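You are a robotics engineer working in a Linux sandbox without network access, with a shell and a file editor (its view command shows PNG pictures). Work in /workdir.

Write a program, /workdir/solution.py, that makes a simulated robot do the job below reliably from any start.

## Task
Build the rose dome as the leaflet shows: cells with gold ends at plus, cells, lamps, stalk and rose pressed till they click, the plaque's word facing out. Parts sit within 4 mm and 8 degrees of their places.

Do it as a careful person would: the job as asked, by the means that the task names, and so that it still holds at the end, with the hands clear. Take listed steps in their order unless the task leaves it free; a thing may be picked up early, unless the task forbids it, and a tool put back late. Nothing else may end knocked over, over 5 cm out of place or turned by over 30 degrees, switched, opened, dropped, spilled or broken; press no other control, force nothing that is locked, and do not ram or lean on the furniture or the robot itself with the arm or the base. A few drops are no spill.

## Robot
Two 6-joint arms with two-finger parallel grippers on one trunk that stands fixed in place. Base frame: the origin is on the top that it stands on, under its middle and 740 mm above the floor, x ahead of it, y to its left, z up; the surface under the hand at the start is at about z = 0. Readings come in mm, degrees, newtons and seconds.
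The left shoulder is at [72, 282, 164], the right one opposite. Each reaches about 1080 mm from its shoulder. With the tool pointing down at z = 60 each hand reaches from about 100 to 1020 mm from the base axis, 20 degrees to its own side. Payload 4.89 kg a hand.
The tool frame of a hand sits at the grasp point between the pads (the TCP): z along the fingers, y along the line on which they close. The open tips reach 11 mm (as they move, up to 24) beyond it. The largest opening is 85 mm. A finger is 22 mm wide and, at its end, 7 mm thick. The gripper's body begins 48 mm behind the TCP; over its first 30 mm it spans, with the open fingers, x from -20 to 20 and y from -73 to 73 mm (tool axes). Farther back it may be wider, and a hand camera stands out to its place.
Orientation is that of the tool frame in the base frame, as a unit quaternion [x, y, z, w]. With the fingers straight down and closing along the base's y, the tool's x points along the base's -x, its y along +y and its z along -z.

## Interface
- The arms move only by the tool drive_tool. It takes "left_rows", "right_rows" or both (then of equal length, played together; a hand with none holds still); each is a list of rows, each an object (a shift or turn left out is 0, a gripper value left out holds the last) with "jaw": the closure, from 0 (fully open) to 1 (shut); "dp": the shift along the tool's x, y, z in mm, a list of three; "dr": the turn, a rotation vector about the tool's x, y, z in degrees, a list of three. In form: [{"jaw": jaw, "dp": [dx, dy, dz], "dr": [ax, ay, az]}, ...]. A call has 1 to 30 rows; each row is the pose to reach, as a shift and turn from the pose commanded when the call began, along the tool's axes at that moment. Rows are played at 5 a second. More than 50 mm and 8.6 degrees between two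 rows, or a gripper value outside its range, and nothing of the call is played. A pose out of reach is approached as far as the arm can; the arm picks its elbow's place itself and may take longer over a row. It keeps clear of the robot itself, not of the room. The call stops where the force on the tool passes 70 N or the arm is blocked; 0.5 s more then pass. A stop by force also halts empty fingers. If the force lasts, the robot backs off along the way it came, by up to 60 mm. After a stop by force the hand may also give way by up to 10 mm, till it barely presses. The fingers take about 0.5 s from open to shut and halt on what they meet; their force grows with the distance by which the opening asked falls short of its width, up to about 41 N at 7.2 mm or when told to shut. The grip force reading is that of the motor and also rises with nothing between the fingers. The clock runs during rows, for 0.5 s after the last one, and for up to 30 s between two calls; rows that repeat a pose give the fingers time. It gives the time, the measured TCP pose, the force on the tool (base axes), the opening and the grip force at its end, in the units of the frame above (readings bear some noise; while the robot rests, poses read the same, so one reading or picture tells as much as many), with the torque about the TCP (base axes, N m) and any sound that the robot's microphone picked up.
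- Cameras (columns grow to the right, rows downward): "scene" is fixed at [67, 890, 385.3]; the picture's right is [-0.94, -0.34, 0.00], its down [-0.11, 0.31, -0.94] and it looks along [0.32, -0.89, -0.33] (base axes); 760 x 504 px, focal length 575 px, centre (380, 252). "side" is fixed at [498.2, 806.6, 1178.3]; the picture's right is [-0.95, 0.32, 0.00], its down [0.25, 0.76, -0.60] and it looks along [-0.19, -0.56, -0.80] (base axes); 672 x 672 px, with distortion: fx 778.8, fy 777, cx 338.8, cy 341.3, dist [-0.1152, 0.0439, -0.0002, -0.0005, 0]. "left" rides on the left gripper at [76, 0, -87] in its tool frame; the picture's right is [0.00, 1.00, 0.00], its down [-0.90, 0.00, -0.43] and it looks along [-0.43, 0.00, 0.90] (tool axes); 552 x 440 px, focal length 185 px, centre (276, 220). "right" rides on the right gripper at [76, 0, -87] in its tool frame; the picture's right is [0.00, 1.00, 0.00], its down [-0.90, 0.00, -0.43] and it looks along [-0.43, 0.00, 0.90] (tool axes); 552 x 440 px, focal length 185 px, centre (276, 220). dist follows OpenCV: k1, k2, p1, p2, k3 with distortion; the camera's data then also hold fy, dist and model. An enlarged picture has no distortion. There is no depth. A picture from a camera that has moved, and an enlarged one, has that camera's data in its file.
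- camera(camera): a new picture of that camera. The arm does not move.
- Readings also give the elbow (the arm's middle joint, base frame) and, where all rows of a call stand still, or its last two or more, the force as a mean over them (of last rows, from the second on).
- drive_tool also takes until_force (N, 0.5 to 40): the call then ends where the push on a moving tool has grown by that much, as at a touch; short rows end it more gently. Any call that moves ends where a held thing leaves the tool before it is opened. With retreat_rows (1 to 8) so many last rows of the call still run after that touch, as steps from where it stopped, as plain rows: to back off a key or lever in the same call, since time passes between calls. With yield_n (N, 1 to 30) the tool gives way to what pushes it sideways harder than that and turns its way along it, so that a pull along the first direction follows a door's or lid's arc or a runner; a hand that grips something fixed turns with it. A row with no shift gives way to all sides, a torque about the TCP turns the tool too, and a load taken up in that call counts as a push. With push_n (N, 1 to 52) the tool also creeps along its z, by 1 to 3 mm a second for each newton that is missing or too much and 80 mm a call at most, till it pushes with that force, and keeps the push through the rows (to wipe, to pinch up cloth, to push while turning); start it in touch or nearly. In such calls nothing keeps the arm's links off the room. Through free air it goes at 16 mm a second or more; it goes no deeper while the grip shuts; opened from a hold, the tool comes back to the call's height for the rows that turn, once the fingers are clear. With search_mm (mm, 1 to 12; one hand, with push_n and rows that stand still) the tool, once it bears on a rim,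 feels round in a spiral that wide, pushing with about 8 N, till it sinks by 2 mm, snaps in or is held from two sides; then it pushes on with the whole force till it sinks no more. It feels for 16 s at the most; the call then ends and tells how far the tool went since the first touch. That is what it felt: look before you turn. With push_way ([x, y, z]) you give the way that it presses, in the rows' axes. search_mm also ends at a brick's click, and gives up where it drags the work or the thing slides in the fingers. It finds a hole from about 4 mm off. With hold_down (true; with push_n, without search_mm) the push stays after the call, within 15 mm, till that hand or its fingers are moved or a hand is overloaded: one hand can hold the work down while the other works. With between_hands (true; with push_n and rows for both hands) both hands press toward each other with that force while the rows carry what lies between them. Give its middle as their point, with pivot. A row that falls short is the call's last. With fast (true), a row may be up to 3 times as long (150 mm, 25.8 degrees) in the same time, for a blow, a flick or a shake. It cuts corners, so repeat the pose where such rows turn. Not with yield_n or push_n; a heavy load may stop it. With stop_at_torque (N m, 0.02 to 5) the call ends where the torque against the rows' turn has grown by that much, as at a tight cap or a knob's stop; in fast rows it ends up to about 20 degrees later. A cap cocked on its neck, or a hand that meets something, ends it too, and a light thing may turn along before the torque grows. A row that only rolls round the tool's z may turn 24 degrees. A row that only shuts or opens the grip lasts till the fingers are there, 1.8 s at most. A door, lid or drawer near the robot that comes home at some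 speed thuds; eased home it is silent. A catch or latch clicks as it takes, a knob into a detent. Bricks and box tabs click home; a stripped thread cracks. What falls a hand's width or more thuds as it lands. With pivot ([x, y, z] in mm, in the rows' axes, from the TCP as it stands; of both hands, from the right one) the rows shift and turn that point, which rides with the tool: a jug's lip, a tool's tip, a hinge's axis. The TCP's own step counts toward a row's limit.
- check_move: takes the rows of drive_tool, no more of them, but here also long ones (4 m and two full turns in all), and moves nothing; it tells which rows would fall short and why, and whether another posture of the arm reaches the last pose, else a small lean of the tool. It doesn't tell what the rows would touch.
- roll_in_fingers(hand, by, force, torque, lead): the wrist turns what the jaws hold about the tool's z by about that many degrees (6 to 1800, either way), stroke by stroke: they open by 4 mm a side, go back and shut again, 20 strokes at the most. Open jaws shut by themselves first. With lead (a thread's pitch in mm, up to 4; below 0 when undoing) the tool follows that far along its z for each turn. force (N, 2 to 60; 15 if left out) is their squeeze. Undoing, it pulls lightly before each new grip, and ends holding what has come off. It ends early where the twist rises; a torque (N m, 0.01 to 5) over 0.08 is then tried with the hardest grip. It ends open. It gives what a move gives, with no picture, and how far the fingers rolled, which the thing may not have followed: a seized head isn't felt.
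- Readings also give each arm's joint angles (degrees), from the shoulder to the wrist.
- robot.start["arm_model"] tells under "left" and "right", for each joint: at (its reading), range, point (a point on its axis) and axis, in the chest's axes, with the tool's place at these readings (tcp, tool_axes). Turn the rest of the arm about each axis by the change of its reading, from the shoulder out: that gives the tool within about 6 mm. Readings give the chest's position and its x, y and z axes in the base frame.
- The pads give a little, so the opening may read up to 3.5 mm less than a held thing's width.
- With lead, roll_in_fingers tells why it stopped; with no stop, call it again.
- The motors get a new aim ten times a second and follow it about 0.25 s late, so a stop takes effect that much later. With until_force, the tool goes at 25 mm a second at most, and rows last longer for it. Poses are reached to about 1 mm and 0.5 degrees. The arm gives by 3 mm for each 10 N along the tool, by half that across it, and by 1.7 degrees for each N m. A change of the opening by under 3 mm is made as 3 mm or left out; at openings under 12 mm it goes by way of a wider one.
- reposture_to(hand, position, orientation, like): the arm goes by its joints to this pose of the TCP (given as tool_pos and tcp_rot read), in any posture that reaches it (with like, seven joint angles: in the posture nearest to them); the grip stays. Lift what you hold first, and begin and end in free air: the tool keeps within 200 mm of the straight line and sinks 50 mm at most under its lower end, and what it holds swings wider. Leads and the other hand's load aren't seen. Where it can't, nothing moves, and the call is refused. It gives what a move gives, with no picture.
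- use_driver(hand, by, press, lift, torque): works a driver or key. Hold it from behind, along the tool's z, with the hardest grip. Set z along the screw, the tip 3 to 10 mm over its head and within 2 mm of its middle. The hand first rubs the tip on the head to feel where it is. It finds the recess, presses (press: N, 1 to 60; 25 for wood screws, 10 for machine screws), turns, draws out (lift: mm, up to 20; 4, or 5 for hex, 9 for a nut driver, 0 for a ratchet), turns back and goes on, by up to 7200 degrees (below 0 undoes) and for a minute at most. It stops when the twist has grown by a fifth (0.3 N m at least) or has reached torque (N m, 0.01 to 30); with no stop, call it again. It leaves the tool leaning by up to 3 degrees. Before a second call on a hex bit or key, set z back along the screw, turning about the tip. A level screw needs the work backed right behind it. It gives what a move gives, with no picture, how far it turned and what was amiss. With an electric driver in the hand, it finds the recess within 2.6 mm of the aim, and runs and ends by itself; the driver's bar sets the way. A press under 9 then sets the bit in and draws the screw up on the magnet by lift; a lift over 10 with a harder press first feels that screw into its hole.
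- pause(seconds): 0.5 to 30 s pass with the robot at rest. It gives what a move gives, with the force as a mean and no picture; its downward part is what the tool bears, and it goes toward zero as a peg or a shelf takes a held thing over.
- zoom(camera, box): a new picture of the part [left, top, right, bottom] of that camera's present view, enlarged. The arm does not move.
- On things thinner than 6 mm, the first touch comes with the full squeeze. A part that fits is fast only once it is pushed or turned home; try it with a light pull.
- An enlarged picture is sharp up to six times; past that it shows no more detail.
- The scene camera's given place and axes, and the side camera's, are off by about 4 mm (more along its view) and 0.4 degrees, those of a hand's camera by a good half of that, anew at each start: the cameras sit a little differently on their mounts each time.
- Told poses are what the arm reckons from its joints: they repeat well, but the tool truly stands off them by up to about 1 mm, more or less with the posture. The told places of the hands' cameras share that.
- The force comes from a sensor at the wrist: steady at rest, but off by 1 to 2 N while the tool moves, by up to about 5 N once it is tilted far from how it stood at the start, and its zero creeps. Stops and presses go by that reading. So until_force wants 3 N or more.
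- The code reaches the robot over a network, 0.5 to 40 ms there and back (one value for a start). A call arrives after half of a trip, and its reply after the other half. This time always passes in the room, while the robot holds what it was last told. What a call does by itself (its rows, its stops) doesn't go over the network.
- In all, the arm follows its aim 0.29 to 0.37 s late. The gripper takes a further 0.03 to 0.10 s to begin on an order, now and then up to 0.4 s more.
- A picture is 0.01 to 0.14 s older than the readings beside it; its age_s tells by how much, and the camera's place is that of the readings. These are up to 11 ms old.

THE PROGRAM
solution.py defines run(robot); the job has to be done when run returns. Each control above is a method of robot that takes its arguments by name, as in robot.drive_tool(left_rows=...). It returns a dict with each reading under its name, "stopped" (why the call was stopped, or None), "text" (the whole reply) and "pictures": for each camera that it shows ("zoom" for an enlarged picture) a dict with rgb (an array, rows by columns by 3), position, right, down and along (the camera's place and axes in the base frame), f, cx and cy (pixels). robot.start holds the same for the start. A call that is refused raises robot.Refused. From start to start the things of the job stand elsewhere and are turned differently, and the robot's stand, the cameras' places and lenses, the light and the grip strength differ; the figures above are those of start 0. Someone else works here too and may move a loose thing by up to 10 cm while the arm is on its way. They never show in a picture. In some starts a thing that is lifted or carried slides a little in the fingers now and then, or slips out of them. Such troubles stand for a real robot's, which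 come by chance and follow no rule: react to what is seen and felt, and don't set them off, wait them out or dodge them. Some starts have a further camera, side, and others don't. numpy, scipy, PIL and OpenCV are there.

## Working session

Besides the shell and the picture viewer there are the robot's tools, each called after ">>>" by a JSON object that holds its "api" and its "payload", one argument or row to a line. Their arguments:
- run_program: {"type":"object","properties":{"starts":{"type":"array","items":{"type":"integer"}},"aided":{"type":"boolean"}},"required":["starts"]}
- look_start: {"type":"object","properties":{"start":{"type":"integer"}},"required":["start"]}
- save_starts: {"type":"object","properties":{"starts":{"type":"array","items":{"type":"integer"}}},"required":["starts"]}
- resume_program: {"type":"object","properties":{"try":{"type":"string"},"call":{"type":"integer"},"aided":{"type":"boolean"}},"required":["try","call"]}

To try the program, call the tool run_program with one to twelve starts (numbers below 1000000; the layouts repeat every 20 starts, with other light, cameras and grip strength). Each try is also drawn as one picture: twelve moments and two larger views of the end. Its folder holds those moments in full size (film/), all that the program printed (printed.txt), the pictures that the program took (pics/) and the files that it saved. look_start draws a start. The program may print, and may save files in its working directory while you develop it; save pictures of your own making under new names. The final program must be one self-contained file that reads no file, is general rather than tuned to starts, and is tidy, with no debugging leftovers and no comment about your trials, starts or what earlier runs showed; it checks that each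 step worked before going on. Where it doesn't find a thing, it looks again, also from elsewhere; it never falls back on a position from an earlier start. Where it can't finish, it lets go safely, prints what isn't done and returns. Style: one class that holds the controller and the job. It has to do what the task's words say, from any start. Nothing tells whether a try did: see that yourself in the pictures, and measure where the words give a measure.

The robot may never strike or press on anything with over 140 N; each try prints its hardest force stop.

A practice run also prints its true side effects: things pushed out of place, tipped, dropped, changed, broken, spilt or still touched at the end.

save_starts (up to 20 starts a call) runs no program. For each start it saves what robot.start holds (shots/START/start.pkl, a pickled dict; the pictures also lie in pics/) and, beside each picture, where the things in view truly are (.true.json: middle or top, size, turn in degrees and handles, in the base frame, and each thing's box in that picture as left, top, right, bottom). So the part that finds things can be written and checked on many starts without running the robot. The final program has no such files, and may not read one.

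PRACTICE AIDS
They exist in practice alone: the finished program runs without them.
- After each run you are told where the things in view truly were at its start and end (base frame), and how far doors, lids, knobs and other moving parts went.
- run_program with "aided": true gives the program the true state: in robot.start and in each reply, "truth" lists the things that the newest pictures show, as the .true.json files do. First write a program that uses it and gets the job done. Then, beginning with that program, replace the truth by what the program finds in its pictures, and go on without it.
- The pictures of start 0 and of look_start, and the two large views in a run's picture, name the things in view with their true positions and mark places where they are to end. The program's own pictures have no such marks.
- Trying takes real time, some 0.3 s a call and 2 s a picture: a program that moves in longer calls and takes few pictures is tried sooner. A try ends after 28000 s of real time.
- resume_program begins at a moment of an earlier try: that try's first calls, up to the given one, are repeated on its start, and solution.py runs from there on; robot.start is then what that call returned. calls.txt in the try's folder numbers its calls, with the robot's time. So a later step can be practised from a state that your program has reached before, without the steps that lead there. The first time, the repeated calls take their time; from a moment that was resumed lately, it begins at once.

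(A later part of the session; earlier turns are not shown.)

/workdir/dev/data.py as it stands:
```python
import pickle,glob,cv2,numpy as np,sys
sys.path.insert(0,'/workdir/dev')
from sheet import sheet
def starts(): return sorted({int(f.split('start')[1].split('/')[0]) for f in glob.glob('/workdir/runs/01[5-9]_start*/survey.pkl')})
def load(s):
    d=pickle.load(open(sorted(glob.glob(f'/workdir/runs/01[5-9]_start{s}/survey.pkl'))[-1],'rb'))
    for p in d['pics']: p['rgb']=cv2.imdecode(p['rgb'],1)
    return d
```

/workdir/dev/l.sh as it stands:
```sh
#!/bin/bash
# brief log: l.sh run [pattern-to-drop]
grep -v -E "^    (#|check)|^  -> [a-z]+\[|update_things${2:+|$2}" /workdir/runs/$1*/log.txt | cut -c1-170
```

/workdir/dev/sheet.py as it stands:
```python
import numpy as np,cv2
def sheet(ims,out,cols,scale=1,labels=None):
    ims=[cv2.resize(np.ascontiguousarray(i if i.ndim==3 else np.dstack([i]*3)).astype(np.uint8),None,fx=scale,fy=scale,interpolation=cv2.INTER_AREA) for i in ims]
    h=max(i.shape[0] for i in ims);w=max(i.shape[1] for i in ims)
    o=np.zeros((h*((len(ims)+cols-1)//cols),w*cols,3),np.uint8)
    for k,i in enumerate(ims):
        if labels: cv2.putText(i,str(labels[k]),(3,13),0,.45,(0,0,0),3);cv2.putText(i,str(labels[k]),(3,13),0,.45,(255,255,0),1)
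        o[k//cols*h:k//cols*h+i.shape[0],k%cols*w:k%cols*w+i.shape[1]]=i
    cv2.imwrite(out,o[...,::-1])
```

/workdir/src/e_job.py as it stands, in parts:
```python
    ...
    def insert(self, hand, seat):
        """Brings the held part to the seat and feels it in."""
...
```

View /workdir/start0/pics/000_side.png

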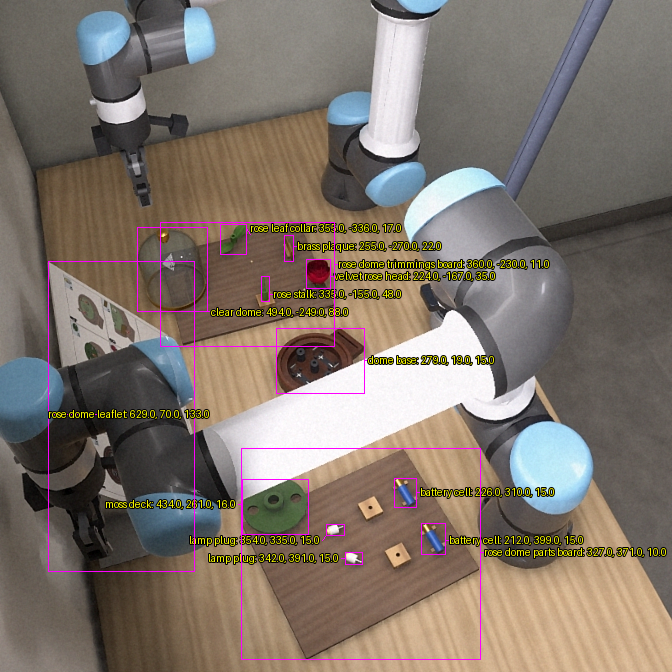

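View /workdir/runs/031_start34/film.png

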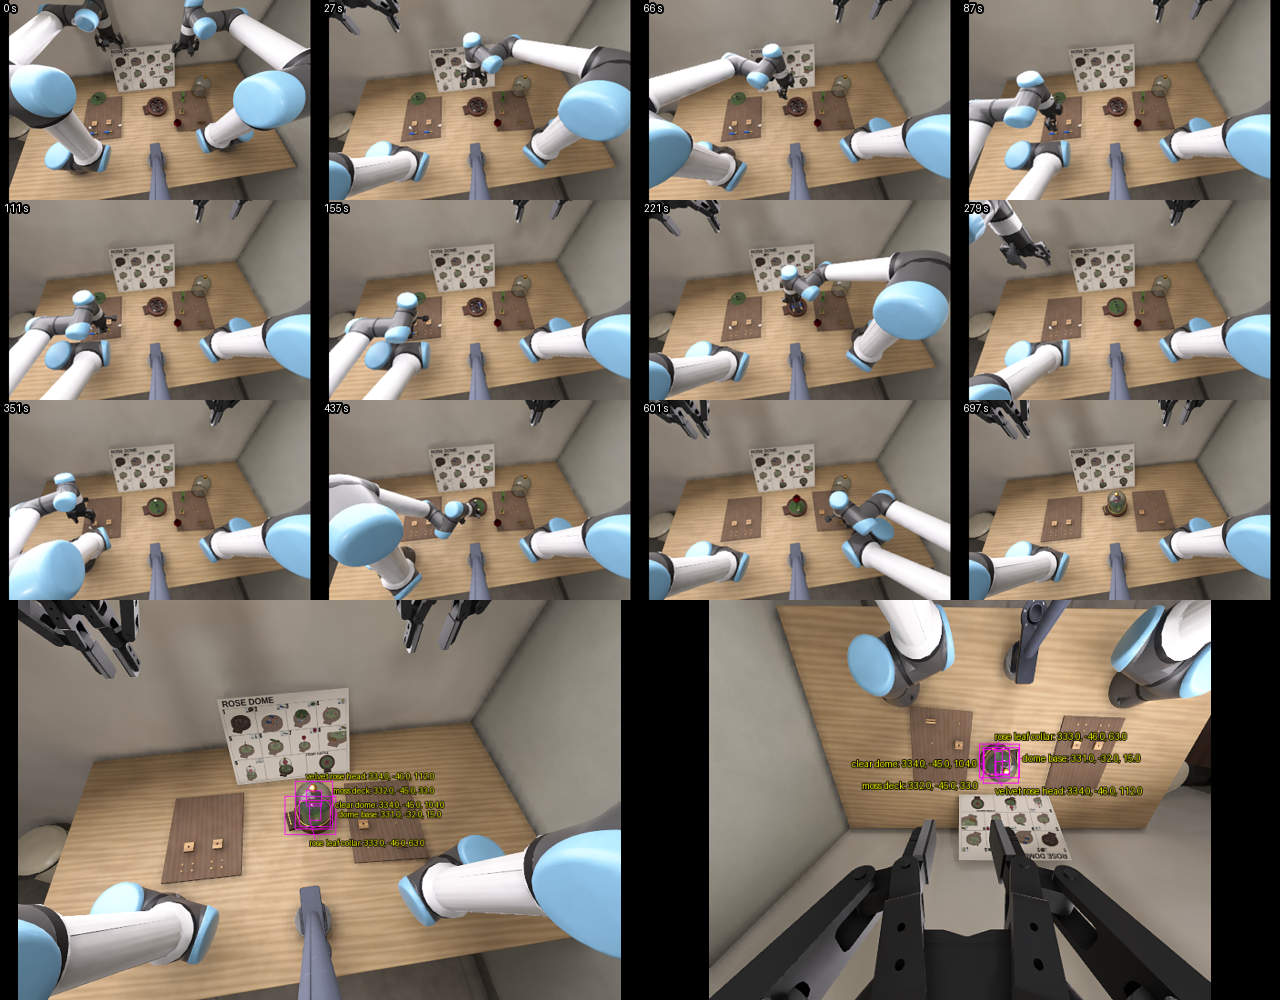

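```bash
cd /workdir && dev/l.sh 031_start34 | tail -12; cat runs/031_start34/printed.txt | tail -30; python3 - <<'E'
import sys;sys.path.insert(0,'/workdir/dev')
from data import *
for s in starts():
    d=load(s)
    print(s%20,' | '.join('%s %s t%s y%s'%(t['name'].split()[-1],[int(v) for v in t['centre']],t['tilt'],t['yaw']) for t in d['truth'].values() if 'board' not in t['name'] and 'leaflet' not in t['name'] and (('lamp' in t['name'] and abs(t['tilt']-90)>3) or ('lamp' not in t['name'] and 'cell' not in t['name'] and t['tilt']>2))))
E
```

```text
#499 t657 r593 direct_grasp right dome  
  -> price 0.2 open 33.5 tilt 6 az -15
#501 t657 r595 pick right dome 
  #504 pick dome sup 0.52 moved [-0.1  0.2  0. ] [-0.1  0.1  0.2] [ 431.1 -373.8   85.6] err [ 1.1  0.2 -0.4] tilt 6.1/6
#508 t670 r603 insert right 
  #512 check_grip dome sup 0.77 moved [ 0.7  0.4 -1.7] [ 0.4 -0.1  0. ] [332.8 -45.9 235.8] err [0.8 0.1 0.8] tilt 0.5/0
  #513 refit_base base sup 0.74 moved [-1.3  0.9  0. ] [-0.   0.  -0.2] [332.9 -32.8  15. ] err [ 1.9 -0.8  0. ] tilt 0.0/0 dyaw -0.4
  went_in dome touch 1.53 end 1.33 F 3.2 off [-0.2  1.2] True
#518 t687 r621 let_go right 40
  #522 refit_base base sup 0.66 moved [ 0.4 -0.3  0. ] [-0.  0.  0.] [332.5 -32.5  15. ] err [ 1.5 -0.5  0. ] tilt 0.0/0 dyaw -0.4
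  #523 confirm dome sup 0.83 moved [-0.8 -0.2  0.2] [ 0.4 -0.1  0.2] [335.3 -45.1 104.2] err [ 1.3 -0.1  0.2] tilt 0.4/0
END #525 t697 r630 cpu40
4 collar [291, -349, 15] t20 y113.0
5 
6 collar [258, -466, 10] t57 y164.0
7 
8 
9 
10 
11 collar [329, -366, 10] t16 y136.0
12 
13 
14 dome [430, -374, 86] t6 y75.0
15 deck [489, 357, 16] t7 y83.0 | plug [356, 207, 8] t98 y-5.0
16 
17 collar [317, -357, 15] t18 y105.0
18 
19 
0 deck [434, 261, 16] t8 y-2.0
1 deck [514, 370, 17] t9 y-87.0
2 collar [317, -308, 9] t9 y-179.0
3 
```

```bash
cd /workdir && dev/l.sh 031_start26 | tail -22; ls runs/031_start26/v*collar* | head; ls runs/031_start26/s*right* | head -3; cat dev/js.py
```

```text
#788 t900 r821 recover 
#790 t907 r822 try_part collar 
  #806 examine collar sup 0.74 moved [-1.  -1.2 -0.8] [ 5.   0.1 -2.2] [ 256.8 -466.3   10.3] err [-1.2 -0.3  0.3] tilt 59.8/57 dyaw -0.2
  #806 examine collar sup 0.76 moved [ 0.  0. -0.] [ 0.1 -0.1  0. ] [ 256.8 -466.3   10.3] err [-1.2 -0.3  0.3] tilt 59.9/57 dyaw -0.3
#806 t930 r840 direct_grasp right collar  
#806 t930 r840 direct_grasp left collar  
#806 t930 r840 direct_grasp right collar  6
#812 t930 r846 direct_grasp left collar  6
  !! try_part the collar can't be taken as it lies
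#818 t930 r850 recover 
Traceback (most recent call last):
  File "solution.py", line 1401, in run
    try: b.build()
         ~~~~~~~^^
  File "solution.py", line 1296, in build
    self.fit_part(kind, seat)
    ~~~~~~~~~~~~~^^^^^^^^^^^^
  File "solution.py", line 1285, in fit_part
    raise RuntimeError("the %s could not be fitted" % kind.name)
RuntimeError: the collar could not be fitted

END #820 t937 r851 cpu74
runs/031_start26/v0382_examine_collar.jpg
runs/031_start26/v0450_examine_collar.jpg
runs/031_start26/v0520_examine_collar.jpg
runs/031_start26/v0550_examine_collar.jpg
runs/031_start26/v0580_examine_collar.jpg
runs/031_start26/v0610_examine_collar.jpg
runs/031_start26/v0640_examine_collar.jpg
runs/031_start26/v0708_examine_collar.jpg
runs/031_start26/v0776_examine_collar.jpg
runs/031_start26/v0806_examine_collar.jpg
runs/031_start26/s0012_right.jpg
runs/031_start26/s0288_right.jpg
runs/031_start26/s0333_right.jpg
import sys,glob,cv2,os
sys.path.insert(0,'/workdir/dev')
from sheet import sheet
# js.py cols scale patterns...
cols,scale=int(sys.argv[1]),float(sys.argv[2])
fs=sorted(f for p in sys.argv[3:] for f in glob.glob(p))
ims=[];labs=[]
for f in fs:
    im=cv2.imread(f)[...,::-1]
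    n=max(1,round(im.shape[1]/552))
    w=im.shape[1]//n
    for k in range(n): ims.append(im[:,k*w:(k+1)*w]);labs.append((os.path.dirname(f).split('start')[-1]+' ' if '/' in f else '')+os.path.basename(f)[1:-4])
sheet(ims,'/tmp/a.png',cols,scale,labs)
```

```bash
cd /workdir && python3 dev/js.py 3 0.9 'runs/031_start26/v0382*' && cp /tmp/a.png /tmp/b.png; python3 -c "
import cv2
im=cv2.imread('runs/031_start26/s0333_right.jpg');print(im.shape);cv2.imwrite('/tmp/c.png',im)"; python3 - <<'E'
import sys;sys.path.insert(0,'/workdir/dev')
from data import *
d=load(26)
for t in d['truth'].values(): print(t['name'],t['centre'],t['size'],t['yaw'],t['tilt'])
E
```

```text
(873, 1096, 3)
rose dome leaflet [591.0, -42.0, 133.0] [420.0, 193.0, 265.0] -89.0 0
rose dome trimmings board [319.0, -330.0, 11.0] [240.0, 300.0, 21.0] -91.0 0
rose dome parts board [316.0, 246.0, 10.0] [240.0, 300.0, 20.0] -93.0 0
dome base [290.0, -11.0, 15.0] [140.0, 167.0, 30.0] 8.0 0
moss deck [395.0, 337.0, 17.0] [104.0, 106.0, 18.0] -108.0 0
rose leaf collar [258.0, -466.0, 10.0] [96.0, 26.0, 17.0] 164.0 57
brass plaque [214.0, -368.0, 22.0] [50.0, 2.0, 28.0] -91.0 0
clear dome [446.0, -374.0, 88.0] [118.0, 118.0, 160.0] 159.0 0
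battery cell [210.0, 296.0, 15.0] [50.0, 14.0, 14.0] -93.0 11
battery cell [205.0, 206.0, 15.0] [50.0, 14.0, 14.0] -93.0 11
lamp plug [267.0, 144.0, 15.0] [14.0, 14.0, 29.0] 51.0 90
lamp plug [287.0, 344.0, 15.0] [14.0, 14.0, 29.0] 102.0 90
rose stalk [296.0, -255.0, 48.0] [13.0, 13.0, 76.0] -91.0 0
velvet rose head [134.0, -238.0, 27.0] [50.0, 49.0, 53.0] -105.0 0
```

View /tmp/b.png

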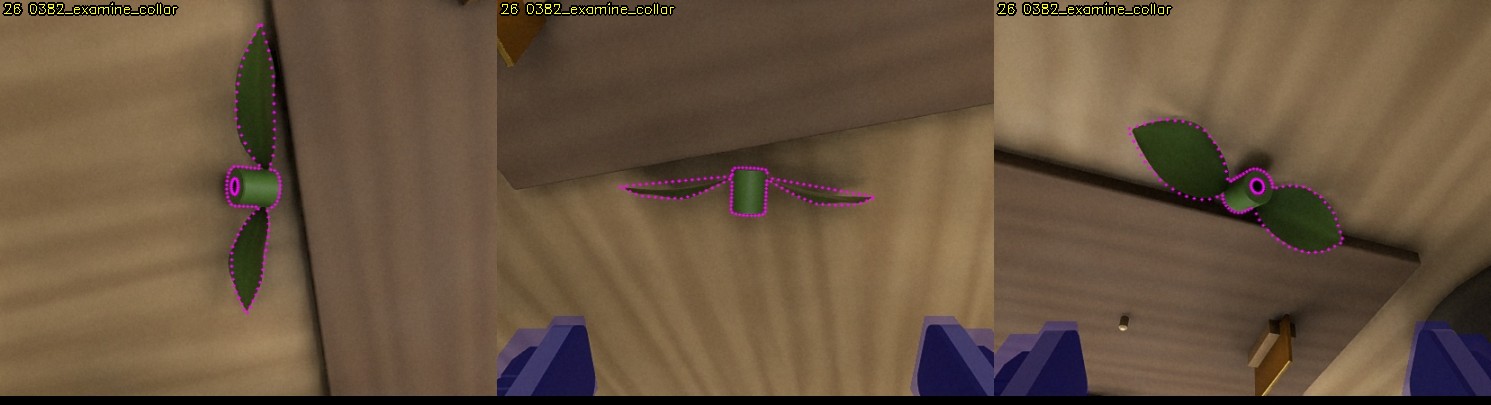

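View /tmp/c.png

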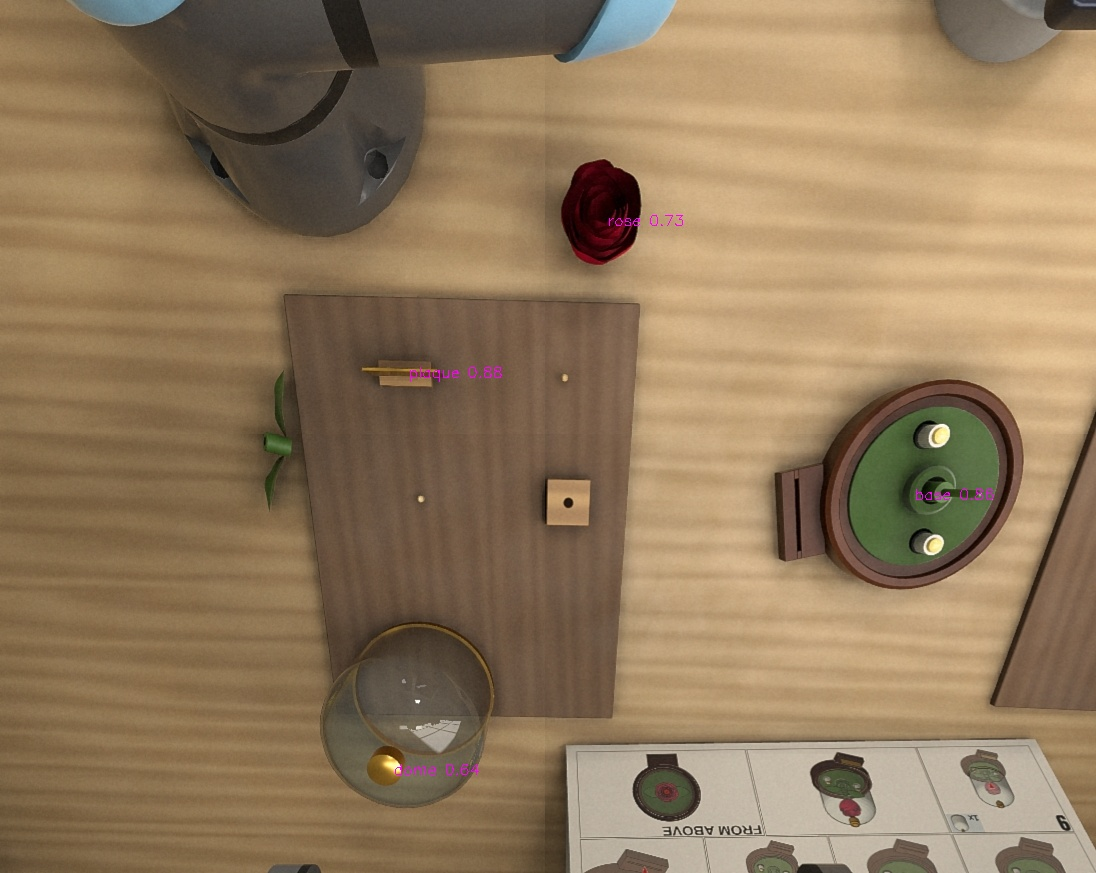

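```bash
cd /workdir && grep -n -B32 -A14 "feel 17s" runs/031_start7/log.txt | cut -c1-200; grep -n -B12 -A10 "feel 17s" runs/031_start26/log.txt | cut -c1-200; grep -h "went_in\|feel" runs/03*/log.txt runs/029*/log.txt| cut -c1-150
```

```text
219-    #318 l [521.9 221.2  29.6] F [ 2.9 -0.3  2.8] w 41.0 0.1  
220-    #319 l [521.7 221.1  30.7] F [0.7 0.8 6. ] w 28.8 32.0  
221-    #320 l [521.1 221.1  68.7] F [ 0.2 -0.4 -0.2] w 28.8 32.0  
222-#320 t463 r364 set_down left 
223-  -> price 3.9 open 26 tilt 44 az -0
224-    #327 l [376.6 267.2  36.9] F [ 1.  -0.1  0.4] w 28.8 31.8  TOUCH
225-#327 t473 r376 let_go left 
226-    #328 l [376.6 267.2  36.9] F [0.5 0.1 0.8] w 28.8 32.0  
227-    #329 l [376.6 267.2  36.8] F [0.6 0.1 0.4] w 38.9 0.1  
228-    #330 l [376.3 266.9  81.9] F [-0.1  0.1 -0.3] w 38.9 0.0  
229-#330 t477 r379 try_part lamp 
230-#336 t481 r383 update_things left 
231-  -> dome[ 440 -245  162]0.65 rose[ 215 -184   38]0.86 collar[ 310 -310   15]0.91 stalk[ 330 -189   44]0.81 lamp[380 260  11]0.87 plaque[ 248 -306   27]0.95
232-  #345 examine lamp sup 0.89 moved [-4.3 -0.6 -2.1] [-1.3  0.5 -0.4] [375.9 259.4  15.2] err [-0.1  0.4  0.2] tilt 89.0/90
233-  #345 examine lamp sup 0.9 moved [ 0.   0.1 -0. ] [ 0.2 -0.1  0.1] [375.9 259.4  15.2] err [-0.1  0.4  0.2] tilt 89.0/90
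234-#345 t492 r393 direct_grasp left lamp  
235-  -> price 2.7 open 26 tilt 51 az 1
236-#347 t492 r395 pick left lamp 
237-    #349 l [429.6 260.   60.7] F [-0.7 -0.2  1.2] w 25.9 0.1  
238-  #350 pick lamp sup 0.88 moved [-0.1 -0.  -1.7] [ 0.5 -0.  -0. ] [374.2 259.2  15.2] err [-1.8  0.2  0.2] tilt 89.0/90
239-    #351 l [406.8 259.1  44. ] F [0.2 0.5 1.1] w 25.9 0.2  
240-    #352 l [392.9 258.6  33.4] F [0.2 0.4 1.3] w 25.9 0.0  
241-    #353 l [392.9 258.6  33.5] F [0.1 0.  1.7] w 14.0 31.6  
242-    #354 l [392.8 258.8  72.9] F [-0.4  0.4  0.3] w 14.0 32.0  
243-#354 t508 r404 insert left 
244-    #357 l [302.4  54.2  84. ] F [ 1.8  0.5 -0.1] w 14.0 31.9  
245-  #358 check_grip lamp sup 0.64 moved [-1.   0.4 -1. ] [ 0.2  3.2 -0.2] [313.8  40.5  66.8] err [-0.2 -0.5 -0.2] tilt 3.3/1
246-  #359 refit_base base sup 0.79 moved [-3.4 -0.6 -0. ] [ 0.  -0.   0.9] [304.9   1.2  15. ] err [ 0.9 -0.8 -0. ] tilt 0.0/0 dyaw -0.2
247-    #360 l [299.2  52.2  83.9] F [1.9 0.5 0.1] w 14.0 32.1  
248-    #361 l [298.8  52.6  64.4] F [2.  0.6 0.9] w 14.0 31.8  
249-    #362 l [298.6  52.6  60.7] F [1.9 0.  1.4] w 14.0 31.3  TOUCH
250-    #363 l [296.6  57.1  53.6] F [-1.2 -7.4  9.3] w 13.7 32.1  
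251:  feel 17s [[-1.9, 4.3, -7.0]] None
252-  went_in lamp touch 9.61 end 2.51 F 9.3 off [-3.7  4.5] True
253-#363 t535 r446 let_go left 22
254-    #364 l [297.2  58.1  53.4] F [-0.9 -4.1  3.6] w 13.7 32.0  
255-    #365 l [297.2  58.1  53.4] F [2.3 0.1 0.3] w 22.3 0.0  
256-    #366 l [290.3  68.3  66.9] F [ 1.9 -0.2  0. ] w 22.3 0.1  
257-  !! let_go the left hand was stopped: out of reach
258-  !! try_part the left hand was stopped: out of reach
259-#366 t539 r451 recover 
260-#368 t542 r453 try_part lamp 
261-#375 t548 r458 update_things left 
262-  -> dome[ 440 -245  162]0.65 rose[ 215 -184   38]0.86 collar[ 310 -310   15]0.91 stalk[ 330 -189   44]0.81 lamp[308 330  11]0.34 plaque[ 248 -306   27]0.95
263-#383 t554 r465 update_things right 
264-  -> dome[ 440 -248  160]0.65 rose[ 218 -187   38]0.76 collar[ 311 -312   14]0.92 stalk[ 331 -192   44]0.76 lamp[ 508 -234   11]0.61 plaque[ 249 -308   27]0.96
265-  !! try_part the lamp is not where it seemed to be
167-    #253 l [321.  350.3  41. ] F [-4.7  5.6 -0.5] w 25.8 0.0  
168-    #254 l [305.  346.6  32.1] F [-4.4  5.1  0.6] w 25.8 0.2  
169-    #255 l [305.  346.6  32.1] F [-4.3  5.1  0.4] w 13.9 37.9  
170-    #256 l [305.1 347.   71.7] F [-4.7  5.2 -0.6] w 13.9 37.5  
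171-#256 t363 r296 insert left 
172-    #259 l [307.8   4.9  85.1] F [ 0.6 -2.1 -1. ] w 13.9 37.9  
173-  #260 check_grip lamp sup 0.61 moved [-0.9 -0.6 -1.1] [-0.1  2.4  0.1] [324.7   7.   66.5] err [-0.3 -1.   0.5] tilt 2.3/1
174-  #261 refit_base base sup 0.9 moved [-0.9  1.4  0. ] [0.  0.  0.2] [289.8  -9.6  15. ] err [-0.2 -0.6 -0. ] tilt 0.0/0 dyaw 0.5
175-    #262 l [306.4   7.   85.4] F [-0.6 -3.2 -0.2] w 13.9 37.1  
176-    #263 l [306.    7.1  65.9] F [ 0.  -2.9 -0.2] w 13.9 38.0  
177-    #264 l [306.2   7.3  60. ] F [ 0.  -3.4 -0.5] w 13.9 37.7  TOUCH
178-    #265 l [306.1   5.8  54.3] F [ 8.1 -4.1  7. ] w 13.6 37.1  
179:  feel 17s [[-0.1, -1.5, -4.8]] None
180-  went_in lamp touch 7.02 end 1.32 F 7.0 off [-0.1 -1.4] True
181-#265 t391 r342 let_go left 22
182-    #266 l [304.7   6.1  54.6] F [ 3.8 -2.3  2. ] w 13.6 37.8  
183-    #267 l [304.7   6.1  54.6] F [ 0.4 -2.8 -0.8] w 22.4 0.1  
184-    #268 l [279.3   1.8  91.8] F [-0.1 -3.3 -0.9] w 22.4 0.1  
185-#268 t396 r348 press_from_above left lamp 
186-    #269 l [279.3   1.8  91.7] F [ 0.2 -3.4 -1. ] w 0.0 30.4  
187-  #270 refit_base base sup 0.79 moved [-0.6 -1.6 -0. ] [-0.   0.   3.1] [290.1 -11.1  15. ] err [ 0.1 -0.1 -0. ] tilt 0.0/0 dyaw -0.4
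188-    #271 l [320.9  10.3  88.4] F [ 0.1 -1.2 -0.3] w 0.0 30.8  
189-    #272 l [320.4   9.8  76.9] F [ 0.4 -0.9  1.4] w 0.0 30.9  TOUCH
  went_in cell touch 6.52 end 6.52 F 0.4 off [-0.2 -0.1] True
  went_in cell touch 4.39 end 4.39 F 2.6 off [ 1.6 -0.1] True
  went_in deck touch 0.98 end 0.98 F 0.9 off [0.2 0.2] True
  feel 5s [[-1.8, 2.6, -5.2]] sank
  went_in lamp touch 9.94 end 0.24 F 14.6 off [-1.8  3. ] True
  feel 17s [[-0.1, -1.5, -4.8]] None
  went_in lamp touch 7.02 end 1.32 F 7.0 off [-0.1 -1.4] True
  went_in stalk touch 5.69 end -1.01 F 11.0 off [-0.1 -0.1] True
  feel 12s [[-4.2, 2.0, -4.4]] sank
  went_in cell touch 10.55 end 0.65 F 0.2 off [-4.5  1.8] True
  went_in cell touch 5.21 end 5.21 F 2.5 off [0.3 0.2] True
  went_in deck touch -0.1 end -0.1 F 1.0 off [-0.4  0.6] True
  went_in lamp touch 6.42 end 0.12 F 18.9 off [-0.6 -0.7] True
  went_in lamp touch 5.55 end 0.65 F 10.2 off [-0.8  0.6] True
  feel 4s [[-0.1, 0.5, -7.0]] sank
  went_in stalk touch 10.1 end 0.2 F 9.7 off [0.3 0.9] True
  went_in collar touch 1.32 end 1.32 F 0.5 off [0.5 0.4] True
  went_in rose touch 5.68 end 0.88 F 6.3 off [0.  0.8] True
  went_in plaque touch 0.49 end 0.49 F 1.1 off [0.1 0.7] True
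  went_in dome touch 1.53 end 1.33 F 3.2 off [-0.2  1.2] True
  feel 10s [[0.8, -0.2, -1.8]] sank
  went_in cell touch 10.22 end 3.22 F 1.3 off [ 0.5 -0.3] True
  feel 4s [[0.3, -1.3, -6.0]] sank
  went_in cell touch 11.7 end 5.3 F 0.6 off [ 0.2 -0.3] True
  feel 4s [[0.6, -0.3, -6.1]] sank
  went_in deck touch 5.74 end -0.26 F 1.0 off [ 1.2 -0.7] True
  feel 4s [[-0.7, -1.8, -5.1]] sank
  went_in lamp touch 9.48 end -0.12 F 15.1 off [-1.8 -2. ] True
  feel 17s [[-1.9, 4.3, -7.0]] None
  went_in lamp touch 9.61 end 2.51 F 9.3 off [-3.7  4.5] Truegrep: runs/029*/log.txt: No such file or directory
```

```bash
cd /workdir && grep -n -B8 -A8 "!! pick" runs/031_start7/log.txt | cut -c1-220 | head -40; grep -h "!!" runs/03*/log.txt | sort | uniq -c | sort -rn | cut -c1-200; grep -n "press_from_above left lamp" -A22 runs/031_start26/log.txt | cut -c1-150
```

```text
63-#115 t170 r124 pick left cell 
64-    #117 l [259.5 337.5  83.7] F [ 0.3 -0.1 -0.1] w 25.9 0.1  
65-    #118 l [259.3 335.4  79.3] F [ 0.5 -0.1  0. ] w 25.9 0.0  
66-  #119 pick cell sup 0.86 moved [0.  0.2 1. ] [-0.  -0.1 -0. ] [251.  334.9  15.5] err [-0.  -0.1  0.5] tilt 90.7/11
67-    #120 l [255.8 334.5  52.9] F [ 0.6 -0.2  0.4] w 25.9 0.1  
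68-    #121 l [253.7 334.5  35.2] F [ 0.7 -0.1  0.6] w 25.9 0.0  
69-    #122 l [253.7 334.5  35.2] F [ 0.  -0.4  0.6] w 14.0 32.0  
70-    #123 l [253.6 334.5  75.3] F [ 0.6  0.  -0.3] w 0.0 23.8  stopped in row 8 (left hand): the held thing left the tool; the commanded pose is now the measured one
71:  !! pick the left hand was stopped: stopped in row 8 (left hand): the held thing left the tool; the commanded pose is now the measured one
72-  !! try_part the left hand was stopped: stopped in row 8 (left hand): the held thing left the tool; the commanded pose is now the measured one
73-#123 t188 r133 recover 
74-#125 t191 r135 try_part cell 
75-#131 t195 r138 update_things left 
76-  -> dome[ 440 -245  162]0.65 deck[489 361  12]0.93 rose[ 215 -184   38]0.86 collar[ 310 -310   15]0.91 cell[249 341  13]0.81 stalk[ 330 -189   44]0.81 lamp[311 205  11]0.82 lamp[512 214  12]0.79 plaque[ 248 -306   27
77-    check: left  row 11: the arm would meet the robot's body; short by 7.0 mm and 9.0 degree
78-    check: left  row 13: the arm would meet the robot's body; short by 7.0 mm and 8.0 degree
79-    check: left  row 14: the arm would meet the robot's body; short by 29.0 mm and 0.0 degre
--
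195-#289 t414 r324 direct_grasp right lamp  
196-#289 t414 r325 direct_grasp left lamp  6
197-#289 t414 r325 direct_grasp right lamp  6
198-#290 t414 r330 pick left lamp 
199-    #292 l [528.6 224.   72.3] F [ 0.3 -0.1  0.5] w 41.0 0.1  
200-  #293 pick lamp sup 0.93 moved [ 0.   0.4 -0.1] [ 0.3 -0.   0. ] [524.1 221.3   7.8] err [-0.9  0.3  0.8] tilt 91.3/90
201-    #294 l [528.1 223.2  44.8] F [ 0.8 -0.2  1. ] w 41.0 0.0  
202-    #295 l [528.4 222.9  38.2] F [0.4 0.5 0.2] w 41.0 0.1  TOUCH
203:  !! pick the fingers met something on their way to the lamp
204-  !! try_part the fingers met something on their way to the lamp
205-#295 t426 r335 recover 
206-#297 t430 r337 try_part lamp 
207-#303 t434 r341 update_things left 
208-  -> dome[ 440 -245  162]0.65 rose[ 215 -184   38]0.86 collar[ 310 -310   15]0.91 stalk[ 330 -189   44]0.81 lamp[523 225  11]0.82 plaque[ 248 -306   27]0.95
209-  #312 examine lamp sup 0.87 moved [ 3.1 -0.1 -1. ] [ 1.5 -0.4 -0. ] [524.3 221.7   8. ] err [-0.7  0.7  1. ] tilt 90.5/90
210-  #312 examine lamp sup 0.89 moved [-0.  0. -0.] [-0.  -0.  -0.1] [524.3 221.7   8. ] err [-0.7  0.7  1. ] tilt 90.5/90
211-#312 t446 r350 direct_grasp left lamp  
     10   !! try_part the collar can't be taken as it lies
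      7   !! try_part the lamp is not where it seemed to be
      1   !! try_part the left hand was stopped: stopped in row 8 (left hand): the held thing left the tool; the commanded pose is now the measured one
      1   !! try_part the left hand was stopped: out of reach
      1   !! try_part the fingers met something on their way to the lamp
      1   !! pick the left hand was stopped: stopped in row 8 (left hand): the held thing left the tool; the commanded pose is now the measured one
      1   !! pick the fingers met something on their way to the lamp
      1   !! let_go the left hand was stopped: out of reach
185:#268 t396 r348 press_from_above left lamp 
186-    #269 l [279.3   1.8  91.7] F [ 0.2 -3.4 -1. ] w 0.0 30.4  
187-  #270 refit_base base sup 0.79 moved [-0.6 -1.6 -0. ] [-0.   0.   3.1] [290.1 -11.1  15. ] err [ 0.1 -0.1 -0. ] tilt 0.0/0 dyaw -0.4
188-    #271 l [320.9  10.3  88.4] F [ 0.1 -1.2 -0.3] w 0.0 30.8  
189-    #272 l [320.4   9.8  76.9] F [ 0.4 -0.9  1.4] w 0.0 30.9  TOUCH
190-    #273 l [320.5   9.7  76.8] F [-0.2 -0.7  5.8] w 0.0 27.8  
191-    #274 l [320.9   9.1  76.6] F [ 0.  -0.5 10.6] w 0.0 27.7  
192-    #275 l [320.9   9.2  76.5] F [ 0.1 -1.6 15.4] w 0.0 27.7  
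193-    #276 l [320.8   9.9  73.3] F [ 0.6 -1.1 10.9] w 0.0 28.6 snap 
194-    #277 l [320.7  10.2 118.1] F [ 0.3 -1.7 -0.1] w 0.0 31.0  
195-  #278 refit_base base sup 0.9 moved [-1.1 -0.1  0. ] [ 0.  -0.   0.4] [289.2 -11.4  15. ] err [-0.8 -0.4 -0. ] tilt 0.0/0 dyaw 0.0
196-  #279 confirm lamp sup 0.82 moved [ 0.4 -0.3  0.1] [ 0.2  0.2 -0. ] [322.1   9.   34.6] err [ 0.1 -1.  -0.4] tilt 0.3/1
197-#279 t411 r365 try_part stalk 
198-#288 t420 r375 update_things right 
199-  -> dome[ 447 -375  157]0.63 rose[ 135 -239   38]0.81 collar[ 258 -466   12]0.64 stalk[ 296 -255   44]0.94 plaque[ 214 -369   27]0.89
200-  #298 examine stalk sup 0.88 moved [-1.6  1.3  0.6] [0.6 2.  3.7] [ 295.  -254.5   48.5] err [-1.   0.5  0.5] tilt 0.4/0
201-  #298 examine stalk sup 0.95 moved [ 0. -0.  0.] [-0.  -0.   3.9] [ 295.  -254.5   48.5] err [-1.   0.5  0.5] tilt 0.4/0
202-#298 t433 r386 direct_grasp right stalk  
203-  -> price 0.1 open 25 tilt 0 az 15
204-#300 t433 r388 pick right stalk 
205-    #302 r [ 294.5 -254.5  103.7] F [ 0.5 -0.4 -0.2] w 25.2 0.0  
206-  #303 pick stalk sup 0.88 moved [-0.   0.4 -0. ] [ 0.2 -0.2  0. ] [ 294.9 -254.2   48.4] err [-1.1  0.8  0.4] tilt 0.3/0
207-    #304 r [ 294.5 -254.5   76.3] F [ 0.5 -0.5  0.4] w 25.2 0.1  
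```

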